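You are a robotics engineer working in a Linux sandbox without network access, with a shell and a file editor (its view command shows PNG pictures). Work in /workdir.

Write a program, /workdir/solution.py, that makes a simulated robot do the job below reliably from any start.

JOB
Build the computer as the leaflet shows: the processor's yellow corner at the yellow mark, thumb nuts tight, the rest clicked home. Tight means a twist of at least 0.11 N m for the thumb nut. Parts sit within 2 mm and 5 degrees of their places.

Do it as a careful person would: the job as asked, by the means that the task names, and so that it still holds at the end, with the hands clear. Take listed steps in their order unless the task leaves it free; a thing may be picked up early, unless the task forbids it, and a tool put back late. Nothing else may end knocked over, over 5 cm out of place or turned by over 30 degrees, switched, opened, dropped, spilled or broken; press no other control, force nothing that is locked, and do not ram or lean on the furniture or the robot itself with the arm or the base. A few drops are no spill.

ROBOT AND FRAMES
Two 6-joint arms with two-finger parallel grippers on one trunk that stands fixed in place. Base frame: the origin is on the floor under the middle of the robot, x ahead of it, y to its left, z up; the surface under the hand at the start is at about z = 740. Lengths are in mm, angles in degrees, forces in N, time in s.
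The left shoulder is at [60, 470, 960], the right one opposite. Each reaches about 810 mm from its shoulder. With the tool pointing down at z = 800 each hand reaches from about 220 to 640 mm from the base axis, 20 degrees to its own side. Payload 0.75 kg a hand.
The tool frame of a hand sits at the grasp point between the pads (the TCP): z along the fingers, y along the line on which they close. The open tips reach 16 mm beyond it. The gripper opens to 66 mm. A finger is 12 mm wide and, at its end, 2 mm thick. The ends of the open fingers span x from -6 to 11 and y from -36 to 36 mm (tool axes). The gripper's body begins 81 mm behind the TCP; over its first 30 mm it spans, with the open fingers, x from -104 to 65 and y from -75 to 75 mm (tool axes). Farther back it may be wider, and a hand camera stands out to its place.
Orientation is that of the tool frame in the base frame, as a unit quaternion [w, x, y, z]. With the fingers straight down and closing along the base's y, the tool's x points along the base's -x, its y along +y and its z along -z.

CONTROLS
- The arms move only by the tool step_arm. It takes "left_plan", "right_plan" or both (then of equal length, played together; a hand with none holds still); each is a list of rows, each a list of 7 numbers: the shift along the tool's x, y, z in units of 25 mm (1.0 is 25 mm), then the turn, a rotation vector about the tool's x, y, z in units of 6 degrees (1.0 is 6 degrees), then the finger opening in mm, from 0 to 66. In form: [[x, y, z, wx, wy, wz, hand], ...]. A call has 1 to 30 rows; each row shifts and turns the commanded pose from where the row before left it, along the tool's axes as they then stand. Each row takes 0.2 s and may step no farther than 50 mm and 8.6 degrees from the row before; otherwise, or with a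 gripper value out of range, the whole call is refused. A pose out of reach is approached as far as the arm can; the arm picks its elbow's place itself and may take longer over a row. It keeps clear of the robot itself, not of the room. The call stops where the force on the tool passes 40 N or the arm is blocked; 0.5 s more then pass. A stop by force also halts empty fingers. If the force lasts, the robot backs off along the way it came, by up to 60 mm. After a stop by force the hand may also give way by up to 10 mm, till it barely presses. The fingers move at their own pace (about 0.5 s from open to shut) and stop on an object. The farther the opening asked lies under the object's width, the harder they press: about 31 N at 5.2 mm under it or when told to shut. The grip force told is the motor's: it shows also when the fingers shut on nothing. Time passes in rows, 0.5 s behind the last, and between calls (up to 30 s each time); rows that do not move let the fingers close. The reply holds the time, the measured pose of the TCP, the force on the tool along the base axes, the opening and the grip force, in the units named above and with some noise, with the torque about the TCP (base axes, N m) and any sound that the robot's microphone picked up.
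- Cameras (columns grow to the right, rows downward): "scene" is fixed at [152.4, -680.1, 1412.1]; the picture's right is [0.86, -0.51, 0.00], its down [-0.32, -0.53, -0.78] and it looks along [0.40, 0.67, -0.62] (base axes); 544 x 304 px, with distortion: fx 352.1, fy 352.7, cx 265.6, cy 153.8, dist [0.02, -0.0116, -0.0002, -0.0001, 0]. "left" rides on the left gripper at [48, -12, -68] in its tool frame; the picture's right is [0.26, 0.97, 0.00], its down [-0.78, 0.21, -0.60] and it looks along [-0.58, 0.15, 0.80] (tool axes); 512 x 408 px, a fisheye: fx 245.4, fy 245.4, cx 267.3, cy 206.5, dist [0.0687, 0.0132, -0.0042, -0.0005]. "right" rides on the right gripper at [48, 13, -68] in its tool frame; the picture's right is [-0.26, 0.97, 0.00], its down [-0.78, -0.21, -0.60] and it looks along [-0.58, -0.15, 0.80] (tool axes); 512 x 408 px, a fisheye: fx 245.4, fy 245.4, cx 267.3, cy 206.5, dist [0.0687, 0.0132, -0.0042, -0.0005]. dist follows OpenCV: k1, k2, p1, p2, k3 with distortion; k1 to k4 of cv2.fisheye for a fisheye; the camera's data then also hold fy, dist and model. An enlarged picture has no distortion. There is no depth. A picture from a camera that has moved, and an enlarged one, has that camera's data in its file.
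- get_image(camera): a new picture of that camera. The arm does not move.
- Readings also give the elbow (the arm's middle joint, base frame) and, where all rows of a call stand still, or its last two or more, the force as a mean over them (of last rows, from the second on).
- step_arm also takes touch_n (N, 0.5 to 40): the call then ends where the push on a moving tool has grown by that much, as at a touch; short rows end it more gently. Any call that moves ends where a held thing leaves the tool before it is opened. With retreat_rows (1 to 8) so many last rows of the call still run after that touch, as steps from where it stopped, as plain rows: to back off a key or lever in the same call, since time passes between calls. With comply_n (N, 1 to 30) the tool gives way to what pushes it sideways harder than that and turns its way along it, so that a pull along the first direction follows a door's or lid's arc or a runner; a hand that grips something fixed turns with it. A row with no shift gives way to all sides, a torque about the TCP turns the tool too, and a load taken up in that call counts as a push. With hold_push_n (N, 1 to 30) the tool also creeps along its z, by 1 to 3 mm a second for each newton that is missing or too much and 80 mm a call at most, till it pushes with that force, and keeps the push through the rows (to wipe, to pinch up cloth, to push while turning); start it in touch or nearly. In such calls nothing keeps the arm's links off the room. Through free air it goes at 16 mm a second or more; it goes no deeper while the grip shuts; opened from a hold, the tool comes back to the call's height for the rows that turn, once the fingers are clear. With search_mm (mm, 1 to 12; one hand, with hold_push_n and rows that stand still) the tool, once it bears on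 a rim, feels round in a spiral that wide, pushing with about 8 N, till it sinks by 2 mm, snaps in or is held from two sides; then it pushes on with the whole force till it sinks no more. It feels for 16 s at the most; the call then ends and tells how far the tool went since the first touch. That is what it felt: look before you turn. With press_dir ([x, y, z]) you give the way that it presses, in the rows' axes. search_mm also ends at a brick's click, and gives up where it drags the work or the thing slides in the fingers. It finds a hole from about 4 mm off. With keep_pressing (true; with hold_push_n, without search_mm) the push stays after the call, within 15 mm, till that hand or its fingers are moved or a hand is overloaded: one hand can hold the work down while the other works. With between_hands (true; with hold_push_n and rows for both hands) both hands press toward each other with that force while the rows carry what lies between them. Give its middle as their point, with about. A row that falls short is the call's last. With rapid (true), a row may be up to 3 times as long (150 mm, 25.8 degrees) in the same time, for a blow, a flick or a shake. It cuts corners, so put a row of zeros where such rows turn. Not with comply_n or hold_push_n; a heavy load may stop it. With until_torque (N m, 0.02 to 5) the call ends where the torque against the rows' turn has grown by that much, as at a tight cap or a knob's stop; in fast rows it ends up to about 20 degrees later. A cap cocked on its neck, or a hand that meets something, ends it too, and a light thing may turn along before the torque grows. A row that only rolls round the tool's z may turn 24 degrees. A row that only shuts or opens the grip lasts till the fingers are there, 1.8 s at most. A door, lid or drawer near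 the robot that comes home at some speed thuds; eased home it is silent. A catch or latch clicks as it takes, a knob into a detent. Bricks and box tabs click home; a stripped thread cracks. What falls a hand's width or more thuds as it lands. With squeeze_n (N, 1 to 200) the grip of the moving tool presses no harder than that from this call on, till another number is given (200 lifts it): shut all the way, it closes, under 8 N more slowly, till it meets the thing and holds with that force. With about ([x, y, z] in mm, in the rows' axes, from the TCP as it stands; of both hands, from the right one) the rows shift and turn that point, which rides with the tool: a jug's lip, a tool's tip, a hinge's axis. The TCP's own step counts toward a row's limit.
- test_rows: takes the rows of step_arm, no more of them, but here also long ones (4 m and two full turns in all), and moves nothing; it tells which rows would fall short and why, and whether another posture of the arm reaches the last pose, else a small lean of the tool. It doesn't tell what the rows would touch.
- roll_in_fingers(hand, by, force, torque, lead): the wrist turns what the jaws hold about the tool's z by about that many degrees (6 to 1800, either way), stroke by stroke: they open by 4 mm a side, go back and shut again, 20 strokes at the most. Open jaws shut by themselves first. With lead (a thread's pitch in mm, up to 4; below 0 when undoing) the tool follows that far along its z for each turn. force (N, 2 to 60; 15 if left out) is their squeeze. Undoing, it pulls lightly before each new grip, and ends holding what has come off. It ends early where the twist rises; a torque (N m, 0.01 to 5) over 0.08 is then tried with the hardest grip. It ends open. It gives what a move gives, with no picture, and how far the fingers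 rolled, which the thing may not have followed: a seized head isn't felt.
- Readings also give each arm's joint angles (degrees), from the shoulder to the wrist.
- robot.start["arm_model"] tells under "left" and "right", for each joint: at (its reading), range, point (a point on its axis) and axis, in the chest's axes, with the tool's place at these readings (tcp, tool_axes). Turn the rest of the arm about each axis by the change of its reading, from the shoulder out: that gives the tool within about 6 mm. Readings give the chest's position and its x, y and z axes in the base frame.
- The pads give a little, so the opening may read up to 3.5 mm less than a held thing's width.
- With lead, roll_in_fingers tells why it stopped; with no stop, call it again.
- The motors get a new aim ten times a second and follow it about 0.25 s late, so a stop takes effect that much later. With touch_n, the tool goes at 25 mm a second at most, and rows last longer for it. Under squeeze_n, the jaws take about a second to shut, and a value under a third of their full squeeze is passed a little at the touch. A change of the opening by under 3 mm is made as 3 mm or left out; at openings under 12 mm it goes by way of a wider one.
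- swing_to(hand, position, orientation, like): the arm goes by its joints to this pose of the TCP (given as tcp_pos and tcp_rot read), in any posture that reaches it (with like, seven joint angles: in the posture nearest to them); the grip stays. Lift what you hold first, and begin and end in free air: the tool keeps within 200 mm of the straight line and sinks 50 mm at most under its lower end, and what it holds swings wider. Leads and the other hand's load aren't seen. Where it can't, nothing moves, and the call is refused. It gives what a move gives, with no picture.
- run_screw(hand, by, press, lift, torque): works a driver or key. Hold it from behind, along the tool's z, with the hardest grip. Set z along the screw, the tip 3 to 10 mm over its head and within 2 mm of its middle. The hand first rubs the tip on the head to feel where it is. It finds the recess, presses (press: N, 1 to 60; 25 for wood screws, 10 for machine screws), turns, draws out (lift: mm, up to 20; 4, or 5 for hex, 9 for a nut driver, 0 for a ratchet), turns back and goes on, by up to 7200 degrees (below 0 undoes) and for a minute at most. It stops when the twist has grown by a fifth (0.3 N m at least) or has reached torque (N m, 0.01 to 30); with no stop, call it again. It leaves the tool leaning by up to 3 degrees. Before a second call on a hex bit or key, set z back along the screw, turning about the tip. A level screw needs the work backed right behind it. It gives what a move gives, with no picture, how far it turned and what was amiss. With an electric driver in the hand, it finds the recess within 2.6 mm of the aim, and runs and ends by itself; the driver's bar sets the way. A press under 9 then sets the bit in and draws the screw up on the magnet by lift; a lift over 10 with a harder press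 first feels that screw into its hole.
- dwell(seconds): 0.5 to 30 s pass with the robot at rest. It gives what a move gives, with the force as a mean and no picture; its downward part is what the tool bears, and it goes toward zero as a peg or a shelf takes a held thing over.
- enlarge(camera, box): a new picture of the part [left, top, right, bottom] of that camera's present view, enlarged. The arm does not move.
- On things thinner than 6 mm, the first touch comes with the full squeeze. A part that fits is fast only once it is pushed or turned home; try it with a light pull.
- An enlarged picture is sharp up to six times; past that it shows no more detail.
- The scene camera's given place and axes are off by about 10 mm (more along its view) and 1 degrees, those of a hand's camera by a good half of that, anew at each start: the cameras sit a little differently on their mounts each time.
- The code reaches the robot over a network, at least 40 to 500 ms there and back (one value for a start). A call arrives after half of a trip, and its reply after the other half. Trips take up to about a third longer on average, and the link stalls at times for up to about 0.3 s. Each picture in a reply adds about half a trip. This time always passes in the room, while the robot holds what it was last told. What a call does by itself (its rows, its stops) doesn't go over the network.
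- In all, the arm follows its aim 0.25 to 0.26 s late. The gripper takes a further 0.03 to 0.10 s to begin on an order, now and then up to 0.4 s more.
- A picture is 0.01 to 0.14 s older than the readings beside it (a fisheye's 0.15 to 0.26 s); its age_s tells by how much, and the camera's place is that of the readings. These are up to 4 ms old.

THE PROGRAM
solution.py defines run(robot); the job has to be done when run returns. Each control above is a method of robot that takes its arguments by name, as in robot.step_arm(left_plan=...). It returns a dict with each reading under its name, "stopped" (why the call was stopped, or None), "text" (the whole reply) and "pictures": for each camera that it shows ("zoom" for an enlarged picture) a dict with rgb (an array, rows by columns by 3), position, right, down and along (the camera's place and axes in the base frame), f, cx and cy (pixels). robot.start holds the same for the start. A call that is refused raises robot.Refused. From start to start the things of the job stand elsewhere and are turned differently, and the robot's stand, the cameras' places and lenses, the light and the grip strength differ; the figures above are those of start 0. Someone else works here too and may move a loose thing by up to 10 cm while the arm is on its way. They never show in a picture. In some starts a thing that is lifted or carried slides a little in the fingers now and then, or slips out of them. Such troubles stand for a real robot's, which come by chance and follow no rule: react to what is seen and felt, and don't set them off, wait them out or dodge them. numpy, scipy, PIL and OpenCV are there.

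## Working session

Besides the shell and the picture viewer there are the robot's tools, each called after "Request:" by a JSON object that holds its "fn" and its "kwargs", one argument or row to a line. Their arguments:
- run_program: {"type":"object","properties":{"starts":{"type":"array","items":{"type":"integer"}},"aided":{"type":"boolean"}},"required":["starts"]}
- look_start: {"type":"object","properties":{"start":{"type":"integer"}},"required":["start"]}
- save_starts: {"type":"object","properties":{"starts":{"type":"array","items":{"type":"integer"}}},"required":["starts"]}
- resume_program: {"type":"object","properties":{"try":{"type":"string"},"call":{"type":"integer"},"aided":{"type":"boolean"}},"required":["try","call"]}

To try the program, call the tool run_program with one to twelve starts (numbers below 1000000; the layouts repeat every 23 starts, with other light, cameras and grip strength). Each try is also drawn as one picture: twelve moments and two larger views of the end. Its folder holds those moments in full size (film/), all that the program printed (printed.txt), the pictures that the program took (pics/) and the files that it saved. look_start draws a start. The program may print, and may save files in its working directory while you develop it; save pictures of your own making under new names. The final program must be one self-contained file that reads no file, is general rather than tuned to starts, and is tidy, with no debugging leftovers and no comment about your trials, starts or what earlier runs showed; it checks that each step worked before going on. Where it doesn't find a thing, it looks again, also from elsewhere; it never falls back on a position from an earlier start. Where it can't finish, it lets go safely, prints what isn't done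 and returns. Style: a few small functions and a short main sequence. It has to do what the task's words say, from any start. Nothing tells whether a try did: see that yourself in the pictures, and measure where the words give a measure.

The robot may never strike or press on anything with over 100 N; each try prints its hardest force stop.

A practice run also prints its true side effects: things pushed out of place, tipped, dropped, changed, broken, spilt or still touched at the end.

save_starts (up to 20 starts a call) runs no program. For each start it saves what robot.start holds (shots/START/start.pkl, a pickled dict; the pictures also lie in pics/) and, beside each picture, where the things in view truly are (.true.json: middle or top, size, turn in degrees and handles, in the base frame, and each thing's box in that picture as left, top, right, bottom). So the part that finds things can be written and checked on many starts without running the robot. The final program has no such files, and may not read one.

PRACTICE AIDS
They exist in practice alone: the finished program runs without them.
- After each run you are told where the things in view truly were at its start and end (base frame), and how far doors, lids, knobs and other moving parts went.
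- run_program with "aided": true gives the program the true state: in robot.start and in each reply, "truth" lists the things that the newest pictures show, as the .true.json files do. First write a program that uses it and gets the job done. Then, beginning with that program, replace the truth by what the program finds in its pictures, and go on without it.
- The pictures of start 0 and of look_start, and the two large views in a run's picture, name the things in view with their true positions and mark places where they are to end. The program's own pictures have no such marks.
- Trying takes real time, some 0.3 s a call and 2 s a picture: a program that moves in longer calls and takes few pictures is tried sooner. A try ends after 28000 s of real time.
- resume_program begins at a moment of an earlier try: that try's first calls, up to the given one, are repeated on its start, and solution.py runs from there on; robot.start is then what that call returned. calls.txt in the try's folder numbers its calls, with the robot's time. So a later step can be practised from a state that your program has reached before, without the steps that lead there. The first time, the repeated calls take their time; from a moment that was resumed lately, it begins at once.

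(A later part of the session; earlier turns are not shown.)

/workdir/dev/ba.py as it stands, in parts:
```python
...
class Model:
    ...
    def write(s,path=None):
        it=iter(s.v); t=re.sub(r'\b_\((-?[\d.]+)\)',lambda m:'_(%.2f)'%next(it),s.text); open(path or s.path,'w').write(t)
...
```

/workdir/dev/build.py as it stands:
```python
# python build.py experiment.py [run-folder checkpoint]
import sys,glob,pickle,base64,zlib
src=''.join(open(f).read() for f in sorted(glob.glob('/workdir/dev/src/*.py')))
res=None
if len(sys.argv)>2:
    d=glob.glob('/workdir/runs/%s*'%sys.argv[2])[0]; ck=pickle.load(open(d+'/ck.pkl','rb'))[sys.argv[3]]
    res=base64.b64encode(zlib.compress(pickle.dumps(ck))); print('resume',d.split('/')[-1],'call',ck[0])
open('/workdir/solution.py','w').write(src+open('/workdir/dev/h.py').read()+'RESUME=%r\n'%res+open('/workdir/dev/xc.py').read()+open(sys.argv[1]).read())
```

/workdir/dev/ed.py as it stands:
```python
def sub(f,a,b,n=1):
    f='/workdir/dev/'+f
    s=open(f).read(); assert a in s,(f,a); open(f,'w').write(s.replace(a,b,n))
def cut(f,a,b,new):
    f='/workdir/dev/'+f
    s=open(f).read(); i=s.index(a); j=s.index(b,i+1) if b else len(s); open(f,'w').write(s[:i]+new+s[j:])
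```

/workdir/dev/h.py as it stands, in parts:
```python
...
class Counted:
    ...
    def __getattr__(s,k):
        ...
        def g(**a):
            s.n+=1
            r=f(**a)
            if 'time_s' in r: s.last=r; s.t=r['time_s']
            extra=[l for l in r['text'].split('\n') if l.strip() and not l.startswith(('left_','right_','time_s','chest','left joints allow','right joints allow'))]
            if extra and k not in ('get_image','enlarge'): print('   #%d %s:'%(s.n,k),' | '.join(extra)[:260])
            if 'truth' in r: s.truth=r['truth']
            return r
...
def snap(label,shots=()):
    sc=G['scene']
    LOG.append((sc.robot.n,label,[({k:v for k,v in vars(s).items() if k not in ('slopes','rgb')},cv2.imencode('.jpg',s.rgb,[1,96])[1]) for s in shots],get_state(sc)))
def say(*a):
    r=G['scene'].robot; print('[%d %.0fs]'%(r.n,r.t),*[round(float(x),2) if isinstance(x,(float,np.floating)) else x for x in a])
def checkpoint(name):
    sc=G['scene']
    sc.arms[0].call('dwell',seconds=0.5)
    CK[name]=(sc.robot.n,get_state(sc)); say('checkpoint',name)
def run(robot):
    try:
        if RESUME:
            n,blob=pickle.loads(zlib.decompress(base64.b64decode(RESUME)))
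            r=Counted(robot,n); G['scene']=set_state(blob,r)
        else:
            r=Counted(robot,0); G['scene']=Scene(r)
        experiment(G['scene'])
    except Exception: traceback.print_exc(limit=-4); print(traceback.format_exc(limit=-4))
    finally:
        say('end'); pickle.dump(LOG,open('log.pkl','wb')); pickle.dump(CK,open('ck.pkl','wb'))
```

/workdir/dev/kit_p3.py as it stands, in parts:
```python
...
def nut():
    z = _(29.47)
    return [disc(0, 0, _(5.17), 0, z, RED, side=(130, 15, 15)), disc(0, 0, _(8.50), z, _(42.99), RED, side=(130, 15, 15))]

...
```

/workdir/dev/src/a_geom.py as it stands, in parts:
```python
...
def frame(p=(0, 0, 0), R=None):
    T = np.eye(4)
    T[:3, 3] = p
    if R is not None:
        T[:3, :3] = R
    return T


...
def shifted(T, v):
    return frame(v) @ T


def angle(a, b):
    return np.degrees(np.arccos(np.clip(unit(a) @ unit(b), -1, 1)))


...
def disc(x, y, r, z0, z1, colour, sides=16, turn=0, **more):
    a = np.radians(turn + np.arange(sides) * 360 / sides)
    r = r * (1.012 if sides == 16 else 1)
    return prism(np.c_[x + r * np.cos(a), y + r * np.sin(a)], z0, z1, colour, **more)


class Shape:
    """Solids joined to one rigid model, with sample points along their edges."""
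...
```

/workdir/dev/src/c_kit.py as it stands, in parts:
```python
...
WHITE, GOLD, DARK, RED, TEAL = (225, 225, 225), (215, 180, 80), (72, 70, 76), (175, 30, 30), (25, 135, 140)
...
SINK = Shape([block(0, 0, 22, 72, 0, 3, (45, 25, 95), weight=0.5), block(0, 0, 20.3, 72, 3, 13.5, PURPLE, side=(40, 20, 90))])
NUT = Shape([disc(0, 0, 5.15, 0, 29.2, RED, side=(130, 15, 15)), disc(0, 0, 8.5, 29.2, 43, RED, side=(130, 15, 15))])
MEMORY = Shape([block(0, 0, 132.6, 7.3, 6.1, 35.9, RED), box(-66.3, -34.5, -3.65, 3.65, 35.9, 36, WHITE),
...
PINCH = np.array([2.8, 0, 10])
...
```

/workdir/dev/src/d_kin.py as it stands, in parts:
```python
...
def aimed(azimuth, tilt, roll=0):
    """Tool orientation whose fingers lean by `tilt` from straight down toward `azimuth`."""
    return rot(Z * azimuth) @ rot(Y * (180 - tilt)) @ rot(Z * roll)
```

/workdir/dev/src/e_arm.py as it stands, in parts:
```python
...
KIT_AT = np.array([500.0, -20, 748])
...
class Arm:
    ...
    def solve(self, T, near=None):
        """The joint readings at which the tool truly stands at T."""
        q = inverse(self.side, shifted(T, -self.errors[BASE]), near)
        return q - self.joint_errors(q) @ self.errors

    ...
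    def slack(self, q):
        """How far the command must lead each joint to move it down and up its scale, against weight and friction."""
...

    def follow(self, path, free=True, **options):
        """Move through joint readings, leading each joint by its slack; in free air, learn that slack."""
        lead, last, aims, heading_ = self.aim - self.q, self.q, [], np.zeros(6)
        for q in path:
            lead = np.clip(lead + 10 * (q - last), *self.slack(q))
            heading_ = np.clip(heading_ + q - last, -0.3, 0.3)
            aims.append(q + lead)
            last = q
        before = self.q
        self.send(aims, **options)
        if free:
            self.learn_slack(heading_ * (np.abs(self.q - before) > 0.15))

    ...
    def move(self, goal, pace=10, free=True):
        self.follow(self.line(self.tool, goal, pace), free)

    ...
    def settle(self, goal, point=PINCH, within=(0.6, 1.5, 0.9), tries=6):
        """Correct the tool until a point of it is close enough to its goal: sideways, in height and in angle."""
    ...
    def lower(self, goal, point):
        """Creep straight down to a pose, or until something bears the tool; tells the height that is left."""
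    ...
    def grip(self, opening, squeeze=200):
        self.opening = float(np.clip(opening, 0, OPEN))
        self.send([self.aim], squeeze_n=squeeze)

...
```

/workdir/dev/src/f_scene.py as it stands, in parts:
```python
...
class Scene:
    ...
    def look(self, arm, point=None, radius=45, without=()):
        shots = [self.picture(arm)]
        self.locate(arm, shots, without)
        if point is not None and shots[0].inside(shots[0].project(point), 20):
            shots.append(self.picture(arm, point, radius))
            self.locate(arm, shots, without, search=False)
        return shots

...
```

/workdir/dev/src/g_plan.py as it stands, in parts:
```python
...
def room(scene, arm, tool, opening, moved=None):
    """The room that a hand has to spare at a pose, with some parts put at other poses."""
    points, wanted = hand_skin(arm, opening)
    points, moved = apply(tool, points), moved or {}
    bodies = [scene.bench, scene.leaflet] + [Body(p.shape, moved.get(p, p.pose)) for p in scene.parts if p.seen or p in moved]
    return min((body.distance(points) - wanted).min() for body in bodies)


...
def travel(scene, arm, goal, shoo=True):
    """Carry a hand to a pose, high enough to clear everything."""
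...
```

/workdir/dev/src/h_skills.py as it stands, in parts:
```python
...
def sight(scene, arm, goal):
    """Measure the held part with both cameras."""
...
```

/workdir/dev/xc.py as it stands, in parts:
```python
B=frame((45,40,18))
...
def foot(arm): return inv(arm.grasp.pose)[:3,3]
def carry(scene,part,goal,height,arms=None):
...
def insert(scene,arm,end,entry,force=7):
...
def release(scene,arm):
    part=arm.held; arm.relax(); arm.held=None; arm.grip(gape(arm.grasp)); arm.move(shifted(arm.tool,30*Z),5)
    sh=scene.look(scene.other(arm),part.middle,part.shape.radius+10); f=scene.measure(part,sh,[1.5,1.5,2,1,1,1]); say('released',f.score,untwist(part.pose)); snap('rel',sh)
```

Request:
{"fn": "run_program", "kwargs": {
  "starts": [27,31,37,45,40,23,30,42]
}}

```text
start 27: the program ran to its end; ended at 53 s after 25 calls; force stops 0; side effects: none; picture: runs/025_start27/film.png
truly, at the start (base frame, mm): green motherboard middle [550.0, 270.0, 775.0], turned -90.0 degrees; processor middle [385.0, 190.0, 760.0], turned -90.0 degrees; copper cooler middle [352.0, 339.0, 766.0], turned -176.0 degrees; thumb nut middle [380.0, 115.0, 769.0], turned -90.0 degrees; thumb nut middle [386.0, 42.0, 756.0], turned 179.0 degrees; thumb nut middle [380.0, 11.0, 769.0], turned -90.0 degrees; thumb nut middle [380.0, -41.0, 769.0], turned -90.0 degrees; cooler fan middle [380.0, -110.0, 755.0], turned -90.0 degrees; purple heat sink middle [307.0, 76.0, 752.0], turned 81.0 degrees; memory stick middle [590.0, -215.0, 768.0], turned -90.0 degrees; memory stick middle [590.0, -260.0, 768.0], turned -90.0 degrees; graphics card middle [480.0, -337.0, 787.0], turned -90.0 degrees; sound card middle [415.0, -341.0, 780.0], turned -90.0 degrees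; teal drive middle [610.0, -320.0, 798.0], turned -90.0 degrees; teal drive middle [610.0, -380.0, 798.0], turned -90.0 degrees; green power button middle [360.0, -310.0, 761.0], turned -90.0 degrees
truly, at the end (base frame, mm): green motherboard middle [550.0, 270.0, 775.0], turned -90.0 degrees; processor middle [385.0, 190.0, 760.0], turned -90.0 degrees; copper cooler middle [352.0, 339.0, 766.0], turned -176.0 degrees; thumb nut middle [380.0, 115.0, 769.0], turned -90.0 degrees; thumb nut middle [386.0, 42.0, 756.0], turned 179.0 degrees; thumb nut middle [380.0, 11.0, 769.0], turned -90.0 degrees; thumb nut middle [380.0, -41.0, 769.0], turned -90.0 degrees; cooler fan middle [380.0, -110.0, 755.0], turned -90.0 degrees; purple heat sink middle [307.0, 76.0, 752.0], turned 81.0 degrees; memory stick middle [590.0, -215.0, 768.0], turned -90.0 degrees; memory stick middle [590.0, -260.0, 768.0], turned -90.0 degrees; graphics card middle [480.0, -337.0, 787.0], turned -90.0 degrees; sound card middle [415.0, -341.0, 780.0], turned -90.0 degrees; teal drive middle [610.0, -320.0, 798.0], turned -90.0 degrees; teal drive middle [610.0, -380.0, 798.0], turned -90.0 degrees; green power button middle [360.0, -310.0, 761.0], turned -90.0 degrees
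[3 8s] [  -0.23   -0.26    0.53   -0.45   -0.32    7.02    0.07    0.07 -498.49   22.11 -748.04] 21.68
[6 13s] [   0.05   -0.01    0.13   -0.54   -0.03    7.29    0.02    0.32 -499.84   22.11 -748.28] 53.0
[9 21s] [   0.15    0.08   -0.06   -0.53   -0.01    7.41   -0.04    0.32 -500.85   21.8  -748.45] 46.55
[12 28s] [   0.16    0.22   -0.22   -0.54   -0.02    7.43    0.26    0.42 -501.55   22.34 -748.45] 38.74
[15 32s] [  -1.12    0.01   -0.22    4.1     0.06   -1.06    0.     -0.01 -502.19   15.74 -748.07] 23.78
[18 37s] [  -1.2     0.25   -0.64    4.18    0.3    -1.11    0.04   -0.24 -502.38   15.04 -748.52] 49.04
[21 44s] [  -1.19    0.42   -0.91    4.23    0.42   -1.13    0.04   -0.23 -503.04   14.54 -748.66] 48.6
[24 52s] [  -1.22    0.45   -0.92    4.23    0.4    -1.14    0.26   -0.29 -503.17   14.77 -748.66] 42.76
[25 53s] checkpoint surveyed
[25 53s] end

start 31: the program ran to its end; ended at 57 s after 26 calls; force stops 0; side effects: none; picture: runs/025_start31/film.png
truly, at the start (base frame, mm): green motherboard middle [550.0, 320.0, 775.0], turned -90.0 degrees; processor middle [385.0, 240.0, 760.0], turned -90.0 degrees; copper cooler middle [385.0, 360.0, 766.0], turned -90.0 degrees; thumb nut middle [315.0, 224.0, 753.0], turned -169.0 degrees; thumb nut middle [356.0, 88.0, 756.0], turned -92.0 degrees; thumb nut middle [302.0, 49.0, 748.0], turned 172.0 degrees; thumb nut middle [318.0, -31.0, 753.0], turned -174.0 degrees; cooler fan middle [380.0, -60.0, 755.0], turned -90.0 degrees; purple heat sink middle [313.0, -120.0, 752.0], turned -90.0 degrees; memory stick middle [590.0, -165.0, 768.0], turned -90.0 degrees; memory stick middle [590.0, -210.0, 768.0], turned -90.0 degrees; graphics card middle [480.0, -288.0,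 787.0], turned -90.0 degrees; sound card middle [415.0, -291.0, 780.0], turned -90.0 degrees; teal drive middle [610.0, -270.0, 798.0], turned -90.0 degrees; teal drive middle [610.0, -330.0, 798.0], turned -90.0 degrees; green power button middle [360.0, -260.0, 761.0], turned -90.0 degrees
truly, at the end (base frame, mm): green motherboard middle [550.0, 320.0, 775.0], turned -90.0 degrees; processor middle [385.0, 240.0, 760.0], turned -90.0 degrees; copper cooler middle [385.0, 360.0, 766.0], turned -90.0 degrees; thumb nut middle [315.0, 224.0, 753.0], turned -169.0 degrees; thumb nut middle [356.0, 88.0, 756.0], turned -92.0 degrees; thumb nut middle [302.0, 49.0, 748.0], turned 172.0 degrees; thumb nut middle [318.0, -31.0, 753.0], turned -174.0 degrees; cooler fan middle [380.0, -60.0, 755.0], turned -90.0 degrees; purple heat sink middle [313.0, -120.0, 752.0], turned -90.0 degrees; memory stick middle [590.0, -165.0, 768.0], turned -90.0 degrees; memory stick middle [590.0, -210.0, 768.0], turned -90.0 degrees; graphics card middle [480.0, -288.0, 787.0], turned -90.0 degrees; sound card middle [415.0, -291.0, 780.0], turned -90.0 degrees; teal drive middle [610.0, -270.0, 798.0], turned -90.0 degrees; teal drive middle [610.0, -330.0, 798.0], turned -90.0 degrees; green power button middle [360.0, -260.0, 761.0], turned -90.0 degrees
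[3 8s] [   1.8    -0.04   -0.47   -6.31   -1.34   -1.17   -0.25   -0.45 -506.74  -22.47 -748.07] 23.63
[6 14s] [   1.86    0.22   -0.83   -6.34   -1.15   -1.09    0.1    -0.42 -506.89  -21.56 -748.44] 49.19
[9 22s] [   1.87    0.37   -1.11   -6.41   -1.03   -1.01    0.1    -0.37 -507.75  -21.2  -748.7 ] 48.07
[12 30s] [   1.98    0.58   -1.3    -6.37   -1.05   -0.96    0.67   -0.24 -509.07  -21.3  -748.66] 42.38
[15 34s] [   0.86    0.05    0.06   -2.43    0.31    3.05    0.      0.09 -499.45  -29.11 -748.  ] 22.09
[18 40s] [   0.53    0.47   -0.7    -2.65    0.84    2.88   -0.04    0.08 -502.13  -26.51 -748.39] 53.18
[22 49s] [   0.7     0.55   -0.78   -2.61    0.91    3.06    0.1     0.16 -501.52  -27.65 -748.4 ] 47.76
[25 55s] [   0.58    0.53   -0.73   -2.64    0.87    2.96    0.26    0.02 -501.91  -26.8  -748.4 ] 39.28
[26 57s] checkpoint surveyed
[26 57s] end

start 37: the program ran to its end; ended at 56 s after 26 calls; force stops 0; side effects: none; picture: runs/025_start37/film.png
truly, at the start (base frame, mm): green motherboard middle [550.0, 270.0, 775.0], turned -90.0 degrees; processor middle [385.0, 190.0, 760.0], turned -90.0 degrees; copper cooler middle [360.0, 367.0, 766.0], turned 175.0 degrees; thumb nut middle [309.0, 158.0, 752.0], turned 179.0 degrees; thumb nut middle [380.0, 63.0, 769.0], turned -90.0 degrees; thumb nut middle [306.0, 43.0, 748.0], turned -176.0 degrees; thumb nut middle [380.0, -41.0, 769.0], turned -90.0 degrees; cooler fan middle [380.0, -110.0, 755.0], turned -90.0 degrees; purple heat sink middle [311.0, -243.0, 751.0], turned 89.0 degrees; memory stick middle [590.0, -215.0, 768.0], turned -90.0 degrees; memory stick middle [590.0, -260.0, 768.0], turned -90.0 degrees; graphics card middle [480.0, -337.0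, 787.0], turned -90.0 degrees; sound card middle [415.0, -341.0, 780.0], turned -90.0 degrees; teal drive middle [610.0, -320.0, 798.0], turned -90.0 degrees; teal drive middle [610.0, -380.0, 798.0], turned -90.0 degrees; green power button middle [360.0, -310.0, 761.0], turned -90.0 degrees
truly, at the end (base frame, mm): green motherboard middle [550.0, 270.0, 775.0], turned -90.0 degrees; processor middle [385.0, 190.0, 760.0], turned -90.0 degrees; copper cooler middle [360.0, 367.0, 766.0], turned 175.0 degrees; thumb nut middle [309.0, 158.0, 752.0], turned 179.0 degrees; thumb nut middle [380.0, 63.0, 769.0], turned -90.0 degrees; thumb nut middle [306.0, 43.0, 748.0], turned -176.0 degrees; thumb nut middle [380.0, -41.0, 769.0], turned -90.0 degrees; cooler fan middle [380.0, -110.0, 755.0], turned -90.0 degrees; purple heat sink middle [311.0, -243.0, 751.0], turned 89.0 degrees; memory stick middle [590.0, -215.0, 768.0], turned -90.0 degrees; memory stick middle [590.0, -260.0, 768.0], turned -90.0 degrees; graphics card middle [480.0, -337.0, 787.0], turned -90.0 degrees; sound card middle [415.0, -341.0, 780.0], turned -90.0 degrees; teal drive middle [610.0, -320.0, 798.0], turned -90.0 degrees; teal drive middle [610.0, -380.0, 798.0], turned -90.0 degrees; green power button middle [360.0, -310.0, 761.0], turned -90.0 degrees
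[3 8s] [  -0.72    0.06   -0.02    1.24   -1.78   -6.24   -0.11   -0.04 -505.11   21.46 -748.21] 18.72
[6 13s] [  -0.77    0.21   -0.26    1.23   -1.7    -6.31   -0.01   -0.23 -504.74   22.05 -748.36] 52.39
[10 22s] [  -0.83    0.27   -0.32    1.3    -1.65   -6.35    0.08   -0.15 -504.91   22.32 -748.51] 46.09
[13 30s] [  -0.77    0.38   -0.44    1.32   -1.7    -6.29    0.37   -0.29 -505.64   22.41 -748.54] 37.32
[16 33s] [  -0.12    0.34   -0.41    0.27    1.6     0.05   -0.05    0.08 -497.56   18.94 -747.96] 27.29
[19 39s] [  -0.13    0.44   -0.62    0.29    1.7     0.07   -0.1    -0.05 -497.73   18.54 -748.23] 45.62
[22 47s] [  -0.06    0.41   -0.58    0.3     1.73    0.16   -0.11   -0.06 -497.28   18.23 -748.2 ] 51.67
[25 54s] [  -0.16    0.38   -0.53    0.29    1.71    0.07   -0.1    -0.09 -497.45   18.91 -748.17] 43.31
[26 56s] checkpoint surveyed
[26 56s] end

start 45: the program ran to its end; ended at 51 s after 26 calls; force stops 0; side effects: none; picture: runs/025_start45/film.png
truly, at the start (base frame, mm): green motherboard middle [550.0, 370.0, 775.0], turned -90.0 degrees; processor middle [385.0, 290.0, 760.0], turned -90.0 degrees; copper cooler middle [385.0, 410.0, 766.0], turned -90.0 degrees; thumb nut middle [380.0, 215.0, 769.0], turned -90.0 degrees; thumb nut middle [354.0, 157.0, 756.0], turned 167.0 degrees; thumb nut middle [301.0, 36.0, 751.0], turned -179.0 degrees; thumb nut middle [309.0, -38.0, 752.0], turned -124.0 degrees; cooler fan middle [380.0, -10.0, 755.0], turned -90.0 degrees; purple heat sink middle [300.0, -119.0, 747.0], turned -93.0 degrees; memory stick middle [590.0, -115.0, 768.0], turned -90.0 degrees; memory stick middle [590.0, -160.0, 768.0], turned -90.0 degrees; graphics card middle [480.0, -238.0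, 787.0], turned -90.0 degrees; sound card middle [415.0, -241.0, 780.0], turned -90.0 degrees; teal drive middle [610.0, -220.0, 798.0], turned -90.0 degrees; teal drive middle [610.0, -280.0, 798.0], turned -90.0 degrees; green power button middle [388.0, -134.0, 761.0], turned -154.0 degrees
truly, at the end (base frame, mm): green motherboard middle [550.0, 370.0, 775.0], turned -90.0 degrees; processor middle [385.0, 290.0, 760.0], turned -90.0 degrees; copper cooler middle [385.0, 410.0, 766.0], turned -90.0 degrees; thumb nut middle [380.0, 215.0, 769.0], turned -90.0 degrees; thumb nut middle [354.0, 157.0, 756.0], turned 167.0 degrees; thumb nut middle [301.0, 36.0, 751.0], turned -179.0 degrees; thumb nut middle [309.0, -38.0, 752.0], turned -124.0 degrees; cooler fan middle [380.0, -10.0, 755.0], turned -90.0 degrees; purple heat sink middle [300.0, -119.0, 747.0], turned -93.0 degrees; memory stick middle [590.0, -115.0, 768.0], turned -90.0 degrees; memory stick middle [590.0, -160.0, 768.0], turned -90.0 degrees; graphics card middle [480.0, -238.0, 787.0], turned -90.0 degrees; sound card middle [415.0, -241.0, 780.0], turned -90.0 degrees; teal drive middle [610.0, -220.0, 798.0], turned -90.0 degrees; teal drive middle [610.0, -280.0, 798.0], turned -90.0 degrees; green power button middle [388.0, -134.0, 761.0], turned -154.0 degrees
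[3 7s] [  -1.31   -0.17    0.69    3.21    0.79    0.38    0.22    0.21 -495.14  -80.7  -748.01] 24.87
[6 12s] [  -1.3     0.21   -0.03    3.29    1.2     0.35    0.25   -0.08 -495.94  -80.31 -748.73] 43.58
[9 20s] [  -1.33    0.28   -0.16    3.27    1.28    0.34    0.26   -0.05 -496.4   -79.96 -749.04] 47.59
[12 27s] [  -1.19    0.41   -0.3     3.28    1.23    0.49    0.48   -0.19 -497.48  -80.37 -749.07] 47.73
[15 31s] [  -1.51    0.03   -0.43    4.56   -0.21    2.04    0.02   -0.17 -503.15  -84.25 -747.99] 17.71
[18 36s] [  -1.56    0.12   -0.5     4.61   -0.22    1.98    0.31   -0.09 -503.    -84.91 -748.12] 46.69
[22 44s] [  -1.59    0.23   -0.77    4.69   -0.09    1.87    0.13   -0.22 -503.43  -85.09 -748.32] 39.37
[25 49s] [  -1.57    0.16   -0.68    4.71   -0.1     1.89    0.11   -0.27 -502.98  -84.97 -748.32] 29.23
[26 51s] checkpoint surveyed
[26 51s] end

start 40: the program ran to its end; ended at 52 s after 26 calls; force stops 0; side effects: none; picture: runs/025_start40/film.png
truly, at the start (base frame, mm): green motherboard middle [550.0, 170.0, 775.0], turned -90.0 degrees; processor middle [385.0, 90.0, 760.0], turned -90.0 degrees; copper cooler middle [385.0, 210.0, 766.0], turned -90.0 degrees; thumb nut middle [308.0, 24.0, 748.0], turned -145.0 degrees; thumb nut middle [293.0, -19.0, 747.0], turned 93.0 degrees; thumb nut middle [380.0, -89.0, 769.0], turned -90.0 degrees; thumb nut middle [302.0, -119.0, 751.0], turned 156.0 degrees; cooler fan middle [357.0, -498.0, 755.0], turned 98.0 degrees; purple heat sink middle [365.0, -305.0, 755.0], turned -90.0 degrees; memory stick middle [590.0, -315.0, 768.0], turned -90.0 degrees; memory stick middle [590.0, -360.0, 768.0], turned -90.0 degrees; graphics card middle [480.0, -437.0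, 787.0], turned -90.0 degrees; sound card middle [415.0, -441.0, 780.0], turned -90.0 degrees; teal drive middle [610.0, -420.0, 798.0], turned -90.0 degrees; teal drive middle [610.0, -480.0, 798.0], turned -90.0 degrees; green power button middle [360.0, -410.0, 761.0], turned -90.0 degrees
truly, at the end (base frame, mm): green motherboard middle [550.0, 170.0, 775.0], turned -90.0 degrees; processor middle [385.0, 90.0, 760.0], turned -90.0 degrees; copper cooler middle [385.0, 210.0, 766.0], turned -90.0 degrees; thumb nut middle [308.0, 24.0, 748.0], turned -145.0 degrees; thumb nut middle [293.0, -19.0, 747.0], turned 93.0 degrees; thumb nut middle [380.0, -89.0, 769.0], turned -90.0 degrees; thumb nut middle [302.0, -119.0, 751.0], turned 156.0 degrees; cooler fan middle [357.0, -498.0, 755.0], turned 98.0 degrees; purple heat sink middle [365.0, -305.0, 755.0], turned -90.0 degrees; memory stick middle [590.0, -315.0, 768.0], turned -90.0 degrees; memory stick middle [590.0, -360.0, 768.0], turned -90.0 degrees; graphics card middle [480.0, -437.0, 787.0], turned -90.0 degrees; sound card middle [415.0, -441.0, 780.0], turned -90.0 degrees; teal drive middle [610.0, -420.0, 798.0], turned -90.0 degrees; teal drive middle [610.0, -480.0, 798.0], turned -90.0 degrees; green power button middle [360.0, -410.0, 761.0], turned -90.0 degrees
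[3 8s] [   1.73   -0.15    0.19   -4.59    1.16    1.01    0.3     0.2  -496.78  122.62 -748.07] 18.14
[6 13s] [   1.69   -0.32    0.39   -4.85    1.01    0.9     0.14    0.09 -495.34  124.43 -748.29] 37.87
[10 22s] [   1.67   -0.18    0.09   -4.84    1.16    0.97    0.05    0.06 -495.87  124.77 -748.49] 33.0
[13 26s] [   1.67   -0.02   -0.15   -4.87    1.18    0.96    0.43    0.05 -496.41  125.54 -748.42] 2.24
[16 30s] [  -0.28    0.14   -0.32    1.2    -0.1     1.55    0.12   -0.04 -502.16  117.22 -748.  ] 25.16
[19 36s] [  -0.35    0.32   -0.63    1.06    0.14    1.56    0.17   -0.03 -502.84  118.64 -748.31] 39.83
[22 43s] [  -0.32    0.33   -0.65    1.04    0.14    1.6     0.15   -0.02 -503.01  118.56 -748.38] 47.77
[25 50s] [  -0.31    0.41   -0.69    1.05    0.13    1.61    0.35    0.06 -503.24  118.38 -748.38] 47.23
[26 52s] checkpoint surveyed
[26 52s] end

start 23: the program ran to its end; ended at 52 s after 26 calls; force stops 0; side effects: none; picture: runs/025_start23/film.png
truly, at the start (base frame, mm): green motherboard middle [550.0, 270.0, 775.0], turned -90.0 degrees; processor middle [385.0, 190.0, 760.0], turned -90.0 degrees; copper cooler middle [385.0, 310.0, 766.0], turned -90.0 degrees; thumb nut middle [380.0, 115.0, 769.0], turned -90.0 degrees; thumb nut middle [405.0, 44.0, 756.0], turned -73.0 degrees; thumb nut middle [380.0, 11.0, 769.0], turned -90.0 degrees; thumb nut middle [309.0, -42.0, 751.0], turned -121.0 degrees; cooler fan middle [380.0, -110.0, 755.0], turned -90.0 degrees; purple heat sink middle [365.0, -205.0, 755.0], turned -90.0 degrees; memory stick middle [590.0, -215.0, 768.0], turned -90.0 degrees; memory stick middle [590.0, -260.0, 768.0], turned -90.0 degrees; graphics card middle [480.0, -337.0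, 787.0], turned -90.0 degrees; sound card middle [445.0, -227.0, 756.0], turned -173.0 degrees; teal drive middle [610.0, -320.0, 798.0], turned -90.0 degrees; teal drive middle [610.0, -380.0, 798.0], turned -90.0 degrees; green power button middle [360.0, -310.0, 761.0], turned -90.0 degrees
truly, at the end (base frame, mm): green motherboard middle [550.0, 270.0, 775.0], turned -90.0 degrees; processor middle [385.0, 190.0, 760.0], turned -90.0 degrees; copper cooler middle [385.0, 310.0, 766.0], turned -90.0 degrees; thumb nut middle [380.0, 115.0, 769.0], turned -90.0 degrees; thumb nut middle [405.0, 44.0, 756.0], turned -73.0 degrees; thumb nut middle [380.0, 11.0, 769.0], turned -90.0 degrees; thumb nut middle [309.0, -42.0, 751.0], turned -121.0 degrees; cooler fan middle [380.0, -110.0, 755.0], turned -90.0 degrees; purple heat sink middle [365.0, -205.0, 755.0], turned -90.0 degrees; memory stick middle [590.0, -215.0, 768.0], turned -90.0 degrees; memory stick middle [590.0, -260.0, 768.0], turned -90.0 degrees; graphics card middle [480.0, -337.0, 787.0], turned -90.0 degrees; sound card middle [445.0, -227.0, 756.0], turned -173.0 degrees; teal drive middle [610.0, -320.0, 798.0], turned -90.0 degrees; teal drive middle [610.0, -380.0, 798.0], turned -90.0 degrees; green power button middle [360.0, -310.0, 761.0], turned -90.0 degrees
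[3 7s] [  -0.07   -0.19    0.33   -0.73   -1.11    0.35    0.17    0.31 -502.57   22.87 -748.1 ] 19.86
[6 12s] [   0.09    0.23   -0.38   -0.73   -0.7     0.48    0.34    0.28 -503.47   23.34 -748.58] 53.4
[10 21s] [   0.17    0.41   -0.67   -0.73   -0.61    0.59    0.38    0.33 -504.8    23.24 -748.8 ] 45.91
[13 28s] [   0.25    0.53   -0.81   -0.72   -0.64    0.66    0.61    0.26 -505.67   23.22 -748.81] 39.1
[16 31s] [  -0.41   -0.     -0.1     1.62    1.37   -1.38   -0.04    0.07 -496.96   17.76 -747.98] 25.6
[19 36s] [  -0.55    0.04   -0.22    1.67    1.47   -1.52   -0.07   -0.02 -497.04   18.   -748.14] 47.63
[22 44s] [  -0.53    0.1    -0.29    1.7     1.51   -1.51   -0.07   -0.03 -497.12   17.75 -748.16] 50.46
[25 51s] [  -0.58    0.13   -0.3     1.7     1.49   -1.53    0.11    0.   -497.33   18.02 -748.13] 43.82
[26 52s] checkpoint surveyed
[26 52s] end

start 30: the program ran to its end; ended at 55 s after 27 calls; force stops 0; side effects: none; picture: runs/025_start30/film.png
truly, at the start (base frame, mm): green motherboard middle [600.0, 220.0, 775.0], turned -90.0 degrees; processor middle [435.0, 140.0, 760.0], turned -90.0 degrees; copper cooler middle [435.0, 260.0, 766.0], turned -90.0 degrees; thumb nut middle [340.0, 75.0, 748.0], turned -114.0 degrees; thumb nut middle [399.0, 12.0, 756.0], turned 172.0 degrees; thumb nut middle [347.0, -19.0, 748.0], turned -172.0 degrees; thumb nut middle [354.0, -112.0, 748.0], turned 145.0 degrees; cooler fan middle [430.0, -160.0, 755.0], turned -90.0 degrees; purple heat sink middle [415.0, -255.0, 755.0], turned -90.0 degrees; memory stick middle [640.0, -265.0, 768.0], turned -90.0 degrees; memory stick middle [640.0, -310.0, 768.0], turned -90.0 degrees; graphics card middle [530.0, -388.0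, 787.0], turned -90.0 degrees; sound card middle [465.0, -391.0, 780.0], turned -90.0 degrees; teal drive middle [660.0, -370.0, 798.0], turned -90.0 degrees; teal drive middle [660.0, -430.0, 798.0], turned -90.0 degrees; green power button middle [410.0, -360.0, 761.0], turned -90.0 degrees
truly, at the end (base frame, mm): green motherboard middle [600.0, 220.0, 775.0], turned -90.0 degrees; processor middle [435.0, 140.0, 760.0], turned -90.0 degrees; copper cooler middle [435.0, 260.0, 766.0], turned -90.0 degrees; thumb nut middle [340.0, 75.0, 748.0], turned -114.0 degrees; thumb nut middle [399.0, 12.0, 756.0], turned 172.0 degrees; thumb nut middle [347.0, -19.0, 748.0], turned -172.0 degrees; thumb nut middle [354.0, -112.0, 748.0], turned 145.0 degrees; cooler fan middle [430.0, -160.0, 755.0], turned -90.0 degrees; purple heat sink middle [415.0, -255.0, 755.0], turned -90.0 degrees; memory stick middle [640.0, -265.0, 768.0], turned -90.0 degrees; memory stick middle [640.0, -310.0, 768.0], turned -90.0 degrees; graphics card middle [530.0, -388.0, 787.0], turned -90.0 degrees; sound card middle [465.0, -391.0, 780.0], turned -90.0 degrees; teal drive middle [660.0, -370.0, 798.0], turned -90.0 degrees; teal drive middle [660.0, -430.0, 798.0], turned -90.0 degrees; green power button middle [410.0, -360.0, 761.0], turned -90.0 degrees
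[3 7s] [   0.99   -0.06    0.34   -2.7     0.83    0.41    0.02    0.1  -547.37   71.32 -748.  ] 11.75
[6 13s] [   0.88    0.06    0.11   -2.61    0.93    0.3     0.04   -0.04 -547.06   71.89 -748.1 ] 42.99
[10 23s] [   0.85    0.21   -0.13   -2.68    1.01    0.3     0.03    0.01 -547.34   72.94 -748.17] 34.42
[13 28s] [   0.88    0.26   -0.23   -2.69    1.      0.37   -0.16   -0.12 -547.72   73.14 -748.19] 20.16
[16 32s] [  -0.41   -0.19    0.19    1.21   -0.45    2.93   -0.06    0.1  -551.46   68.41 -748.04] 18.16
[19 38s] [  -0.56   -0.12    0.06    1.03   -0.4     2.83   -0.11    0.26 -552.71   70.76 -747.99] 46.02
[23 47s] [  -0.23   -0.32    0.32    1.07   -0.46    3.18    0.02    0.21 -551.26   68.02 -748.1 ] 42.58
[26 53s] [  -0.4    -0.27    0.39    1.     -0.54    3.06    0.68    0.27 -551.71   69.46 -747.99] 40.98
[27 55s] checkpoint surveyed
[27 55s] end

start 42: the program ran to its end; ended at 53 s after 27 calls; force stops 0; side effects: none; picture: runs/025_start42/film.png
truly, at the start (base frame, mm): green motherboard middle [600.0, 270.0, 775.0], turned -90.0 degrees; processor middle [435.0, 190.0, 760.0], turned -90.0 degrees; copper cooler middle [435.0, 310.0, 766.0], turned -90.0 degrees; thumb nut middle [430.0, 115.0, 769.0], turned -90.0 degrees; thumb nut middle [430.0, 63.0, 769.0], turned -90.0 degrees; thumb nut middle [430.0, 11.0, 769.0], turned -90.0 degrees; thumb nut middle [343.0, -31.0, 748.0], turned -145.0 degrees; cooler fan middle [430.0, -110.0, 755.0], turned -90.0 degrees; purple heat sink middle [395.0, -388.0, 755.0], turned -115.0 degrees; memory stick middle [640.0, -215.0, 768.0], turned -90.0 degrees; memory stick middle [640.0, -260.0, 768.0], turned -90.0 degrees; graphics card middle [530.0, -338.0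, 787.0], turned -90.0 degrees; sound card middle [465.0, -341.0, 780.0], turned -90.0 degrees; teal drive middle [660.0, -320.0, 798.0], turned -90.0 degrees; teal drive middle [660.0, -380.0, 798.0], turned -90.0 degrees; green power button middle [424.0, -239.0, 761.0], turned 159.0 degrees
truly, at the end (base frame, mm): green motherboard middle [600.0, 270.0, 775.0], turned -90.0 degrees; processor middle [435.0, 190.0, 760.0], turned -90.0 degrees; copper cooler middle [435.0, 310.0, 766.0], turned -90.0 degrees; thumb nut middle [430.0, 115.0, 769.0], turned -90.0 degrees; thumb nut middle [430.0, 63.0, 769.0], turned -90.0 degrees; thumb nut middle [430.0, 11.0, 769.0], turned -90.0 degrees; thumb nut middle [343.0, -31.0, 748.0], turned -145.0 degrees; cooler fan middle [430.0, -110.0, 755.0], turned -90.0 degrees; purple heat sink middle [395.0, -388.0, 755.0], turned -115.0 degrees; memory stick middle [640.0, -215.0, 768.0], turned -90.0 degrees; memory stick middle [640.0, -260.0, 768.0], turned -90.0 degrees; graphics card middle [530.0, -338.0, 787.0], turned -90.0 degrees; sound card middle [465.0, -341.0, 780.0], turned -90.0 degrees; teal drive middle [660.0, -320.0, 798.0], turned -90.0 degrees; teal drive middle [660.0, -380.0, 798.0], turned -90.0 degrees; green power button middle [424.0, -239.0, 761.0], turned 159.0 degrees
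[3 8s] [  -0.53    0.25    0.16    2.31    0.43   -1.26   -0.1     0.27 -548.94   18.06 -748.03] 17.0
[6 13s] [  -0.61    0.55   -0.5     2.55    0.77   -1.4    -0.39   -0.17 -549.41   17.68 -748.44] 48.74
[10 22s] [  -0.75    0.7    -0.76    2.48    0.91   -1.49   -0.3    -0.09 -549.7    18.92 -748.67] 43.49
[13 27s] [  -0.63    0.8    -0.88    2.55    0.9    -1.39   -0.2     0.04 -550.9    18.48 -748.69] 33.1
[16 30s] [  -0.28   -0.11    0.34    0.9     0.61   -2.58   -0.01    0.04 -547.98   19.11 -748.01] 19.57
[19 36s] [  -0.48    0.12   -0.02    0.96    0.82   -2.75    0.15    0.14 -548.91   19.28 -748.34] 48.38
[23 44s] [  -0.4     0.2    -0.21    0.97    0.96   -2.7     0.03    0.19 -549.02   18.75 -748.45] 44.63
[26 51s] [  -0.39    0.13   -0.11    0.98    0.94   -2.69    0.08    0.07 -548.55   18.88 -748.48] 33.74
[27 53s] checkpoint surveyed
[27 53s] end
```

```bash
cd /workdir; ls -la --time-style=full-iso runs/025*/film.png
```

```text
-rw-r--r-- 1 agent agent 1210682 1970-01-01 00:00:00.000000000 +0000 runs/025_start23/film.png
-rw-r--r-- 1 agent agent 1168924 1970-01-01 00:00:00.000000000 +0000 runs/025_start27/film.png
-rw-r--r-- 1 agent agent 1185801 1970-01-01 00:00:00.000000000 +0000 runs/025_start30/film.png
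-rw-r--r-- 1 agent agent 1222611 1970-01-01 00:00:00.000000000 +0000 runs/025_start31/film.png
-rw-r--r-- 1 agent agent 1263460 1970-01-01 00:00:00.000000000 +0000 runs/025_start37/film.png
-rw-r--r-- 1 agent agent 1211577 1970-01-01 00:00:00.000000000 +0000 runs/025_start40/film.png
-rw-r--r-- 1 agent agent 1244259 1970-01-01 00:00:00.000000000 +0000 runs/025_start42/film.png
-rw-r--r-- 1 agent agent 1101919 1970-01-01 00:00:00.000000000 +0000 runs/025_start45/film.png
```

```bash
cd /workdir/dev; python - <<'E'
from ed import *
sub('h.py',"""def say(*a):
    r=G['scene'].robot; print('[%d %.0fs]'%(r.n,r.t),*[round(float(x),2) if isinstance(x,(float,np.floating)) else x for x in a])""",
"""SAY=[]
def say(*a):
    r=G['scene'].robot; SAY.append(' '.join(map(str,['[%d %.0fs]'%(r.n,r.t),*[round(float(x),2) if isinstance(x,(float,np.floating)) else x for x in a]])))""")
sub('h.py',"print('   #%d %s:'%(s.n,k),' | '.join(extra)[:260])","SAY.append('   #%d %s: '%(s.n,k)+' | '.join(extra)[:260])")
sub('h.py',"except Exception: traceback.print_exc(limit=-4); print(traceback.format_exc(limit=-4))","except Exception: SAY.append(traceback.format_exc(limit=-6)); print(traceback.format_exc(limit=-1)[-200:])")
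sub('h.py',"say('end'); pickle","say('end'); open('say.txt','w').write('\\n'.join(SAY)+'\\n'); pickle")
sub('h.py',"            s.n+=1\n            r=f(**a)","            if k!='test_rows': s.n+=1\n            r=f(**a)")
sub('src/c_kit.py',"NUT = Shape([disc(0, 0, 5.15, 0, 29.2, RED, side=(130, 15, 15)), disc(0, 0, 8.5, 29.2, 43, RED, side=(130, 15, 15))])","NUT = Shape([disc(0, 0, 5.15, 0, 29.2, RED, side=(130, 15, 15)), disc(0, 0, 8.7, 29.2, 43, RED, side=(130, 15, 15))])")
E
cat > src/i_screw.py <<'E'


# ---------------------------------------------------------------- thumb nuts

PITCH, RUN, STRIDE = 0.8, 4.7, 7


def plan_strokes(scene, nut, seat):
    """The hand, and the longest sweep of grasps round a nut's head that it can make clockwise."""
    best = (0,)
    for arm, tilt, roll in product(scene.arms, (0, 15, 25, 35, 45, 55, 65), (0, 180)):
        R = [aimed(azimuth, tilt, roll) for azimuth in range(180, -360, -STRIDE)]
        tools = [frame(seat[:3, 3] + 37 * Z - turn @ PINCH, turn) for turn in R]
        sweep = []
        for tool, margin in zip(tools, [min(arm.margin(tool), arm.margin(shifted(tool, 20 * Z))) for tool in tools]):
            fits = margin > 2 and room(scene, arm, tool, 32, {nut: seat}) > 1
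            sweep = sweep + [tool] if fits else []
            worth = min(len(sweep), 26) - tilt / 30
            if worth > best[0]:
                best = worth, arm, sweep[-26:]
    return best[1:]


def screw(scene, nut, seat):
    """Turn a nut down its stud, stroke by stroke, until the fingers slip on it."""
    arm, sweep = plan_strokes(scene, nut, seat)
    say('strokes', arm.side, len(sweep) * STRIDE, angle(sweep[0][:3, 2], -Z))
    arm.opening = 32
    travel(scene, arm, shifted(sweep[len(sweep) // 2], 30 * Z))
    snap('screw', scene.look(arm, nut.middle, 35))
    arm.move(shifted(sweep[len(sweep) // 2], RUN * Z), 5)
    done, twists = 0, []
    while done < 8 * 360:
        lift = max(0, RUN - PITCH * done / 360) * Z
        back = [arm.solve(shifted(tool, lift), arm.q) for tool in sweep[:(len(sweep) if done else len(sweep) // 2)][::-1]]
        arm.follow(back + back[-1:], opening=32)
        miss = arm.miss(shifted(sweep[0], lift), PINCH)
        if done < 360:
            arm.settle(shifted(sweep[0], lift), within=(1, 1.5, 2))
        arm.follow([arm.solve(shifted(tool, lift - Z), arm.q) for tool in sweep + sweep[-1:]], False, opening=0)
        done += STRIDE * (len(sweep) - 1)
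        twists.append(arm.moment[2])
        g = scene.robot.get_image(camera=arm.side)
        say(done, miss, arm.miss(shifted(sweep[-1], lift), PINCH), arm.moment, arm.force, arm.width, [(t['centre'][2], t['yaw'], t['tilt']) for t in g.get('truth', ()) if 'nut' in t['name'] and np.hypot(*(np.array(t['centre']) - KIT_AT - seat[:3, 3])[:2]) < 15])
    arm.grip(32)
    arm.move(shifted(arm.tool, 30 * Z), 6)
E
python - <<'E'
import sys; sys.path.insert(0,'/workdir/dev')
from ed import *
sub('src/e_arm.py','''    def follow(self, path, free=True, **options):
        """Move through joint readings, leading each joint by its slack; in free air, learn that slack."""
        lead, last, aims, heading_ = self.aim - self.q, self.q, [], np.zeros(6)
''','''    def follow(self, path, free=True, opening=None, **options):
        """Move through joint readings, leading each joint by its slack; in free air, learn that slack."""
        lead, last, aims, heading_ = self.aim - self.q, self.q, [], np.zeros(6)
        if opening is not None:
            self.opening, aims = opening, [self.aim]
''')
E
cat > x3.py <<'E'
def experiment(scene):
    arm=scene.arms[1]; part=arm.held
    seat=B@frame((-90,-90,2))
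    release(scene,arm)
    screw(scene,part,seat); part.pose=seat; part.sure=part.fitted=True
    checkpoint('nut1')
    part=scene.parts[3]; seat=B@frame((90,90,2))
    arm,end=carry(scene,part,seat,11.5)
    checkpoint('nut2 over')
    arm.lower(end@arm.grasp.pose,foot(arm)); sight(scene,arm,end)
    release(scene,arm)
    checkpoint('nut2 on')
    screw(scene,part,seat); part.pose=seat; part.sure=part.fitted=True
    checkpoint('nut2')
E
python build.py x3.py 021 'nut on'
```

```text
resume 021_start29 call 131
```

Request:
{"fn": "resume_program", "kwargs": {
  "try": "021_start29",
  "call": 131,
  "aided": true
}}

```text
start 29: the program ran to its end; ended at 914 s after 255 calls; force stops 0; side effects: none; picture: runs/026_start29/film.png
truly, at the start (base frame, mm): green motherboard middle [550.0, 270.0, 775.0], turned -90.0 degrees; processor middle [385.0, 190.0, 760.0], turned -90.0 degrees; copper cooler middle [385.0, 310.0, 766.0], turned -90.0 degrees; thumb nut middle [380.0, 115.0, 769.0], turned -90.0 degrees; thumb nut middle [380.0, 63.0, 769.0], turned -90.0 degrees; thumb nut middle [380.0, 11.0, 769.0], turned -90.0 degrees; thumb nut middle [318.0, -50.0, 753.0], turned -169.0 degrees; cooler fan middle [380.0, -110.0, 755.0], turned -90.0 degrees; purple heat sink middle [365.0, -205.0, 755.0], turned -90.0 degrees; memory stick middle [590.0, -215.0, 768.0], turned -90.0 degrees; memory stick middle [590.0, -260.0, 768.0], turned -90.0 degrees; graphics card middle [480.0, -337.0, 787.0], turned -90.0 degrees; sound card middle [415.0, -341.0, 780.0], turned -90.0 degrees; teal drive middle [610.0, -320.0, 798.0], turned -90.0 degrees; teal drive middle [610.0, -380.0, 798.0], turned -90.0 degrees; green power button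 middle [360.0, -310.0, 761.0], turned -90.0 degrees
truly, at the end (base frame, mm): green motherboard middle [544.0, 19.0, 781.0], turned -90.0 degrees; processor middle [385.0, 190.0, 760.0], turned -90.0 degrees; copper cooler middle [385.0, 310.0, 766.0], turned -90.0 degrees; thumb nut middle [682.0, 41.0, 753.0], turned 55.0 degrees; thumb nut middle [380.0, 63.0, 769.0], turned -90.0 degrees; thumb nut middle [455.0, -71.0, 789.0], turned -161.0 degrees; thumb nut middle [316.0, -48.0, 753.0], turned 137.0 degrees; cooler fan middle [380.0, -110.0, 755.0], turned -90.0 degrees; purple heat sink middle [365.0, -205.0, 755.0], turned -90.0 degrees; memory stick middle [590.0, -214.0, 768.0], turned -90.0 degrees; memory stick middle [590.0, -259.0, 768.0], turned -90.0 degrees; graphics card middle [480.0, -337.0, 787.0], turned -90.0 degrees; sound card middle [415.0, -340.0, 780.0], turned -90.0 degrees; teal drive middle [610.0, -319.0, 798.0], turned -90.0 degrees; teal drive middle [610.0, -379.0, 798.0], turned -90.0 degrees; green power button middle [360.0, -310.0, 761.0], turned -90.0 degrees
```

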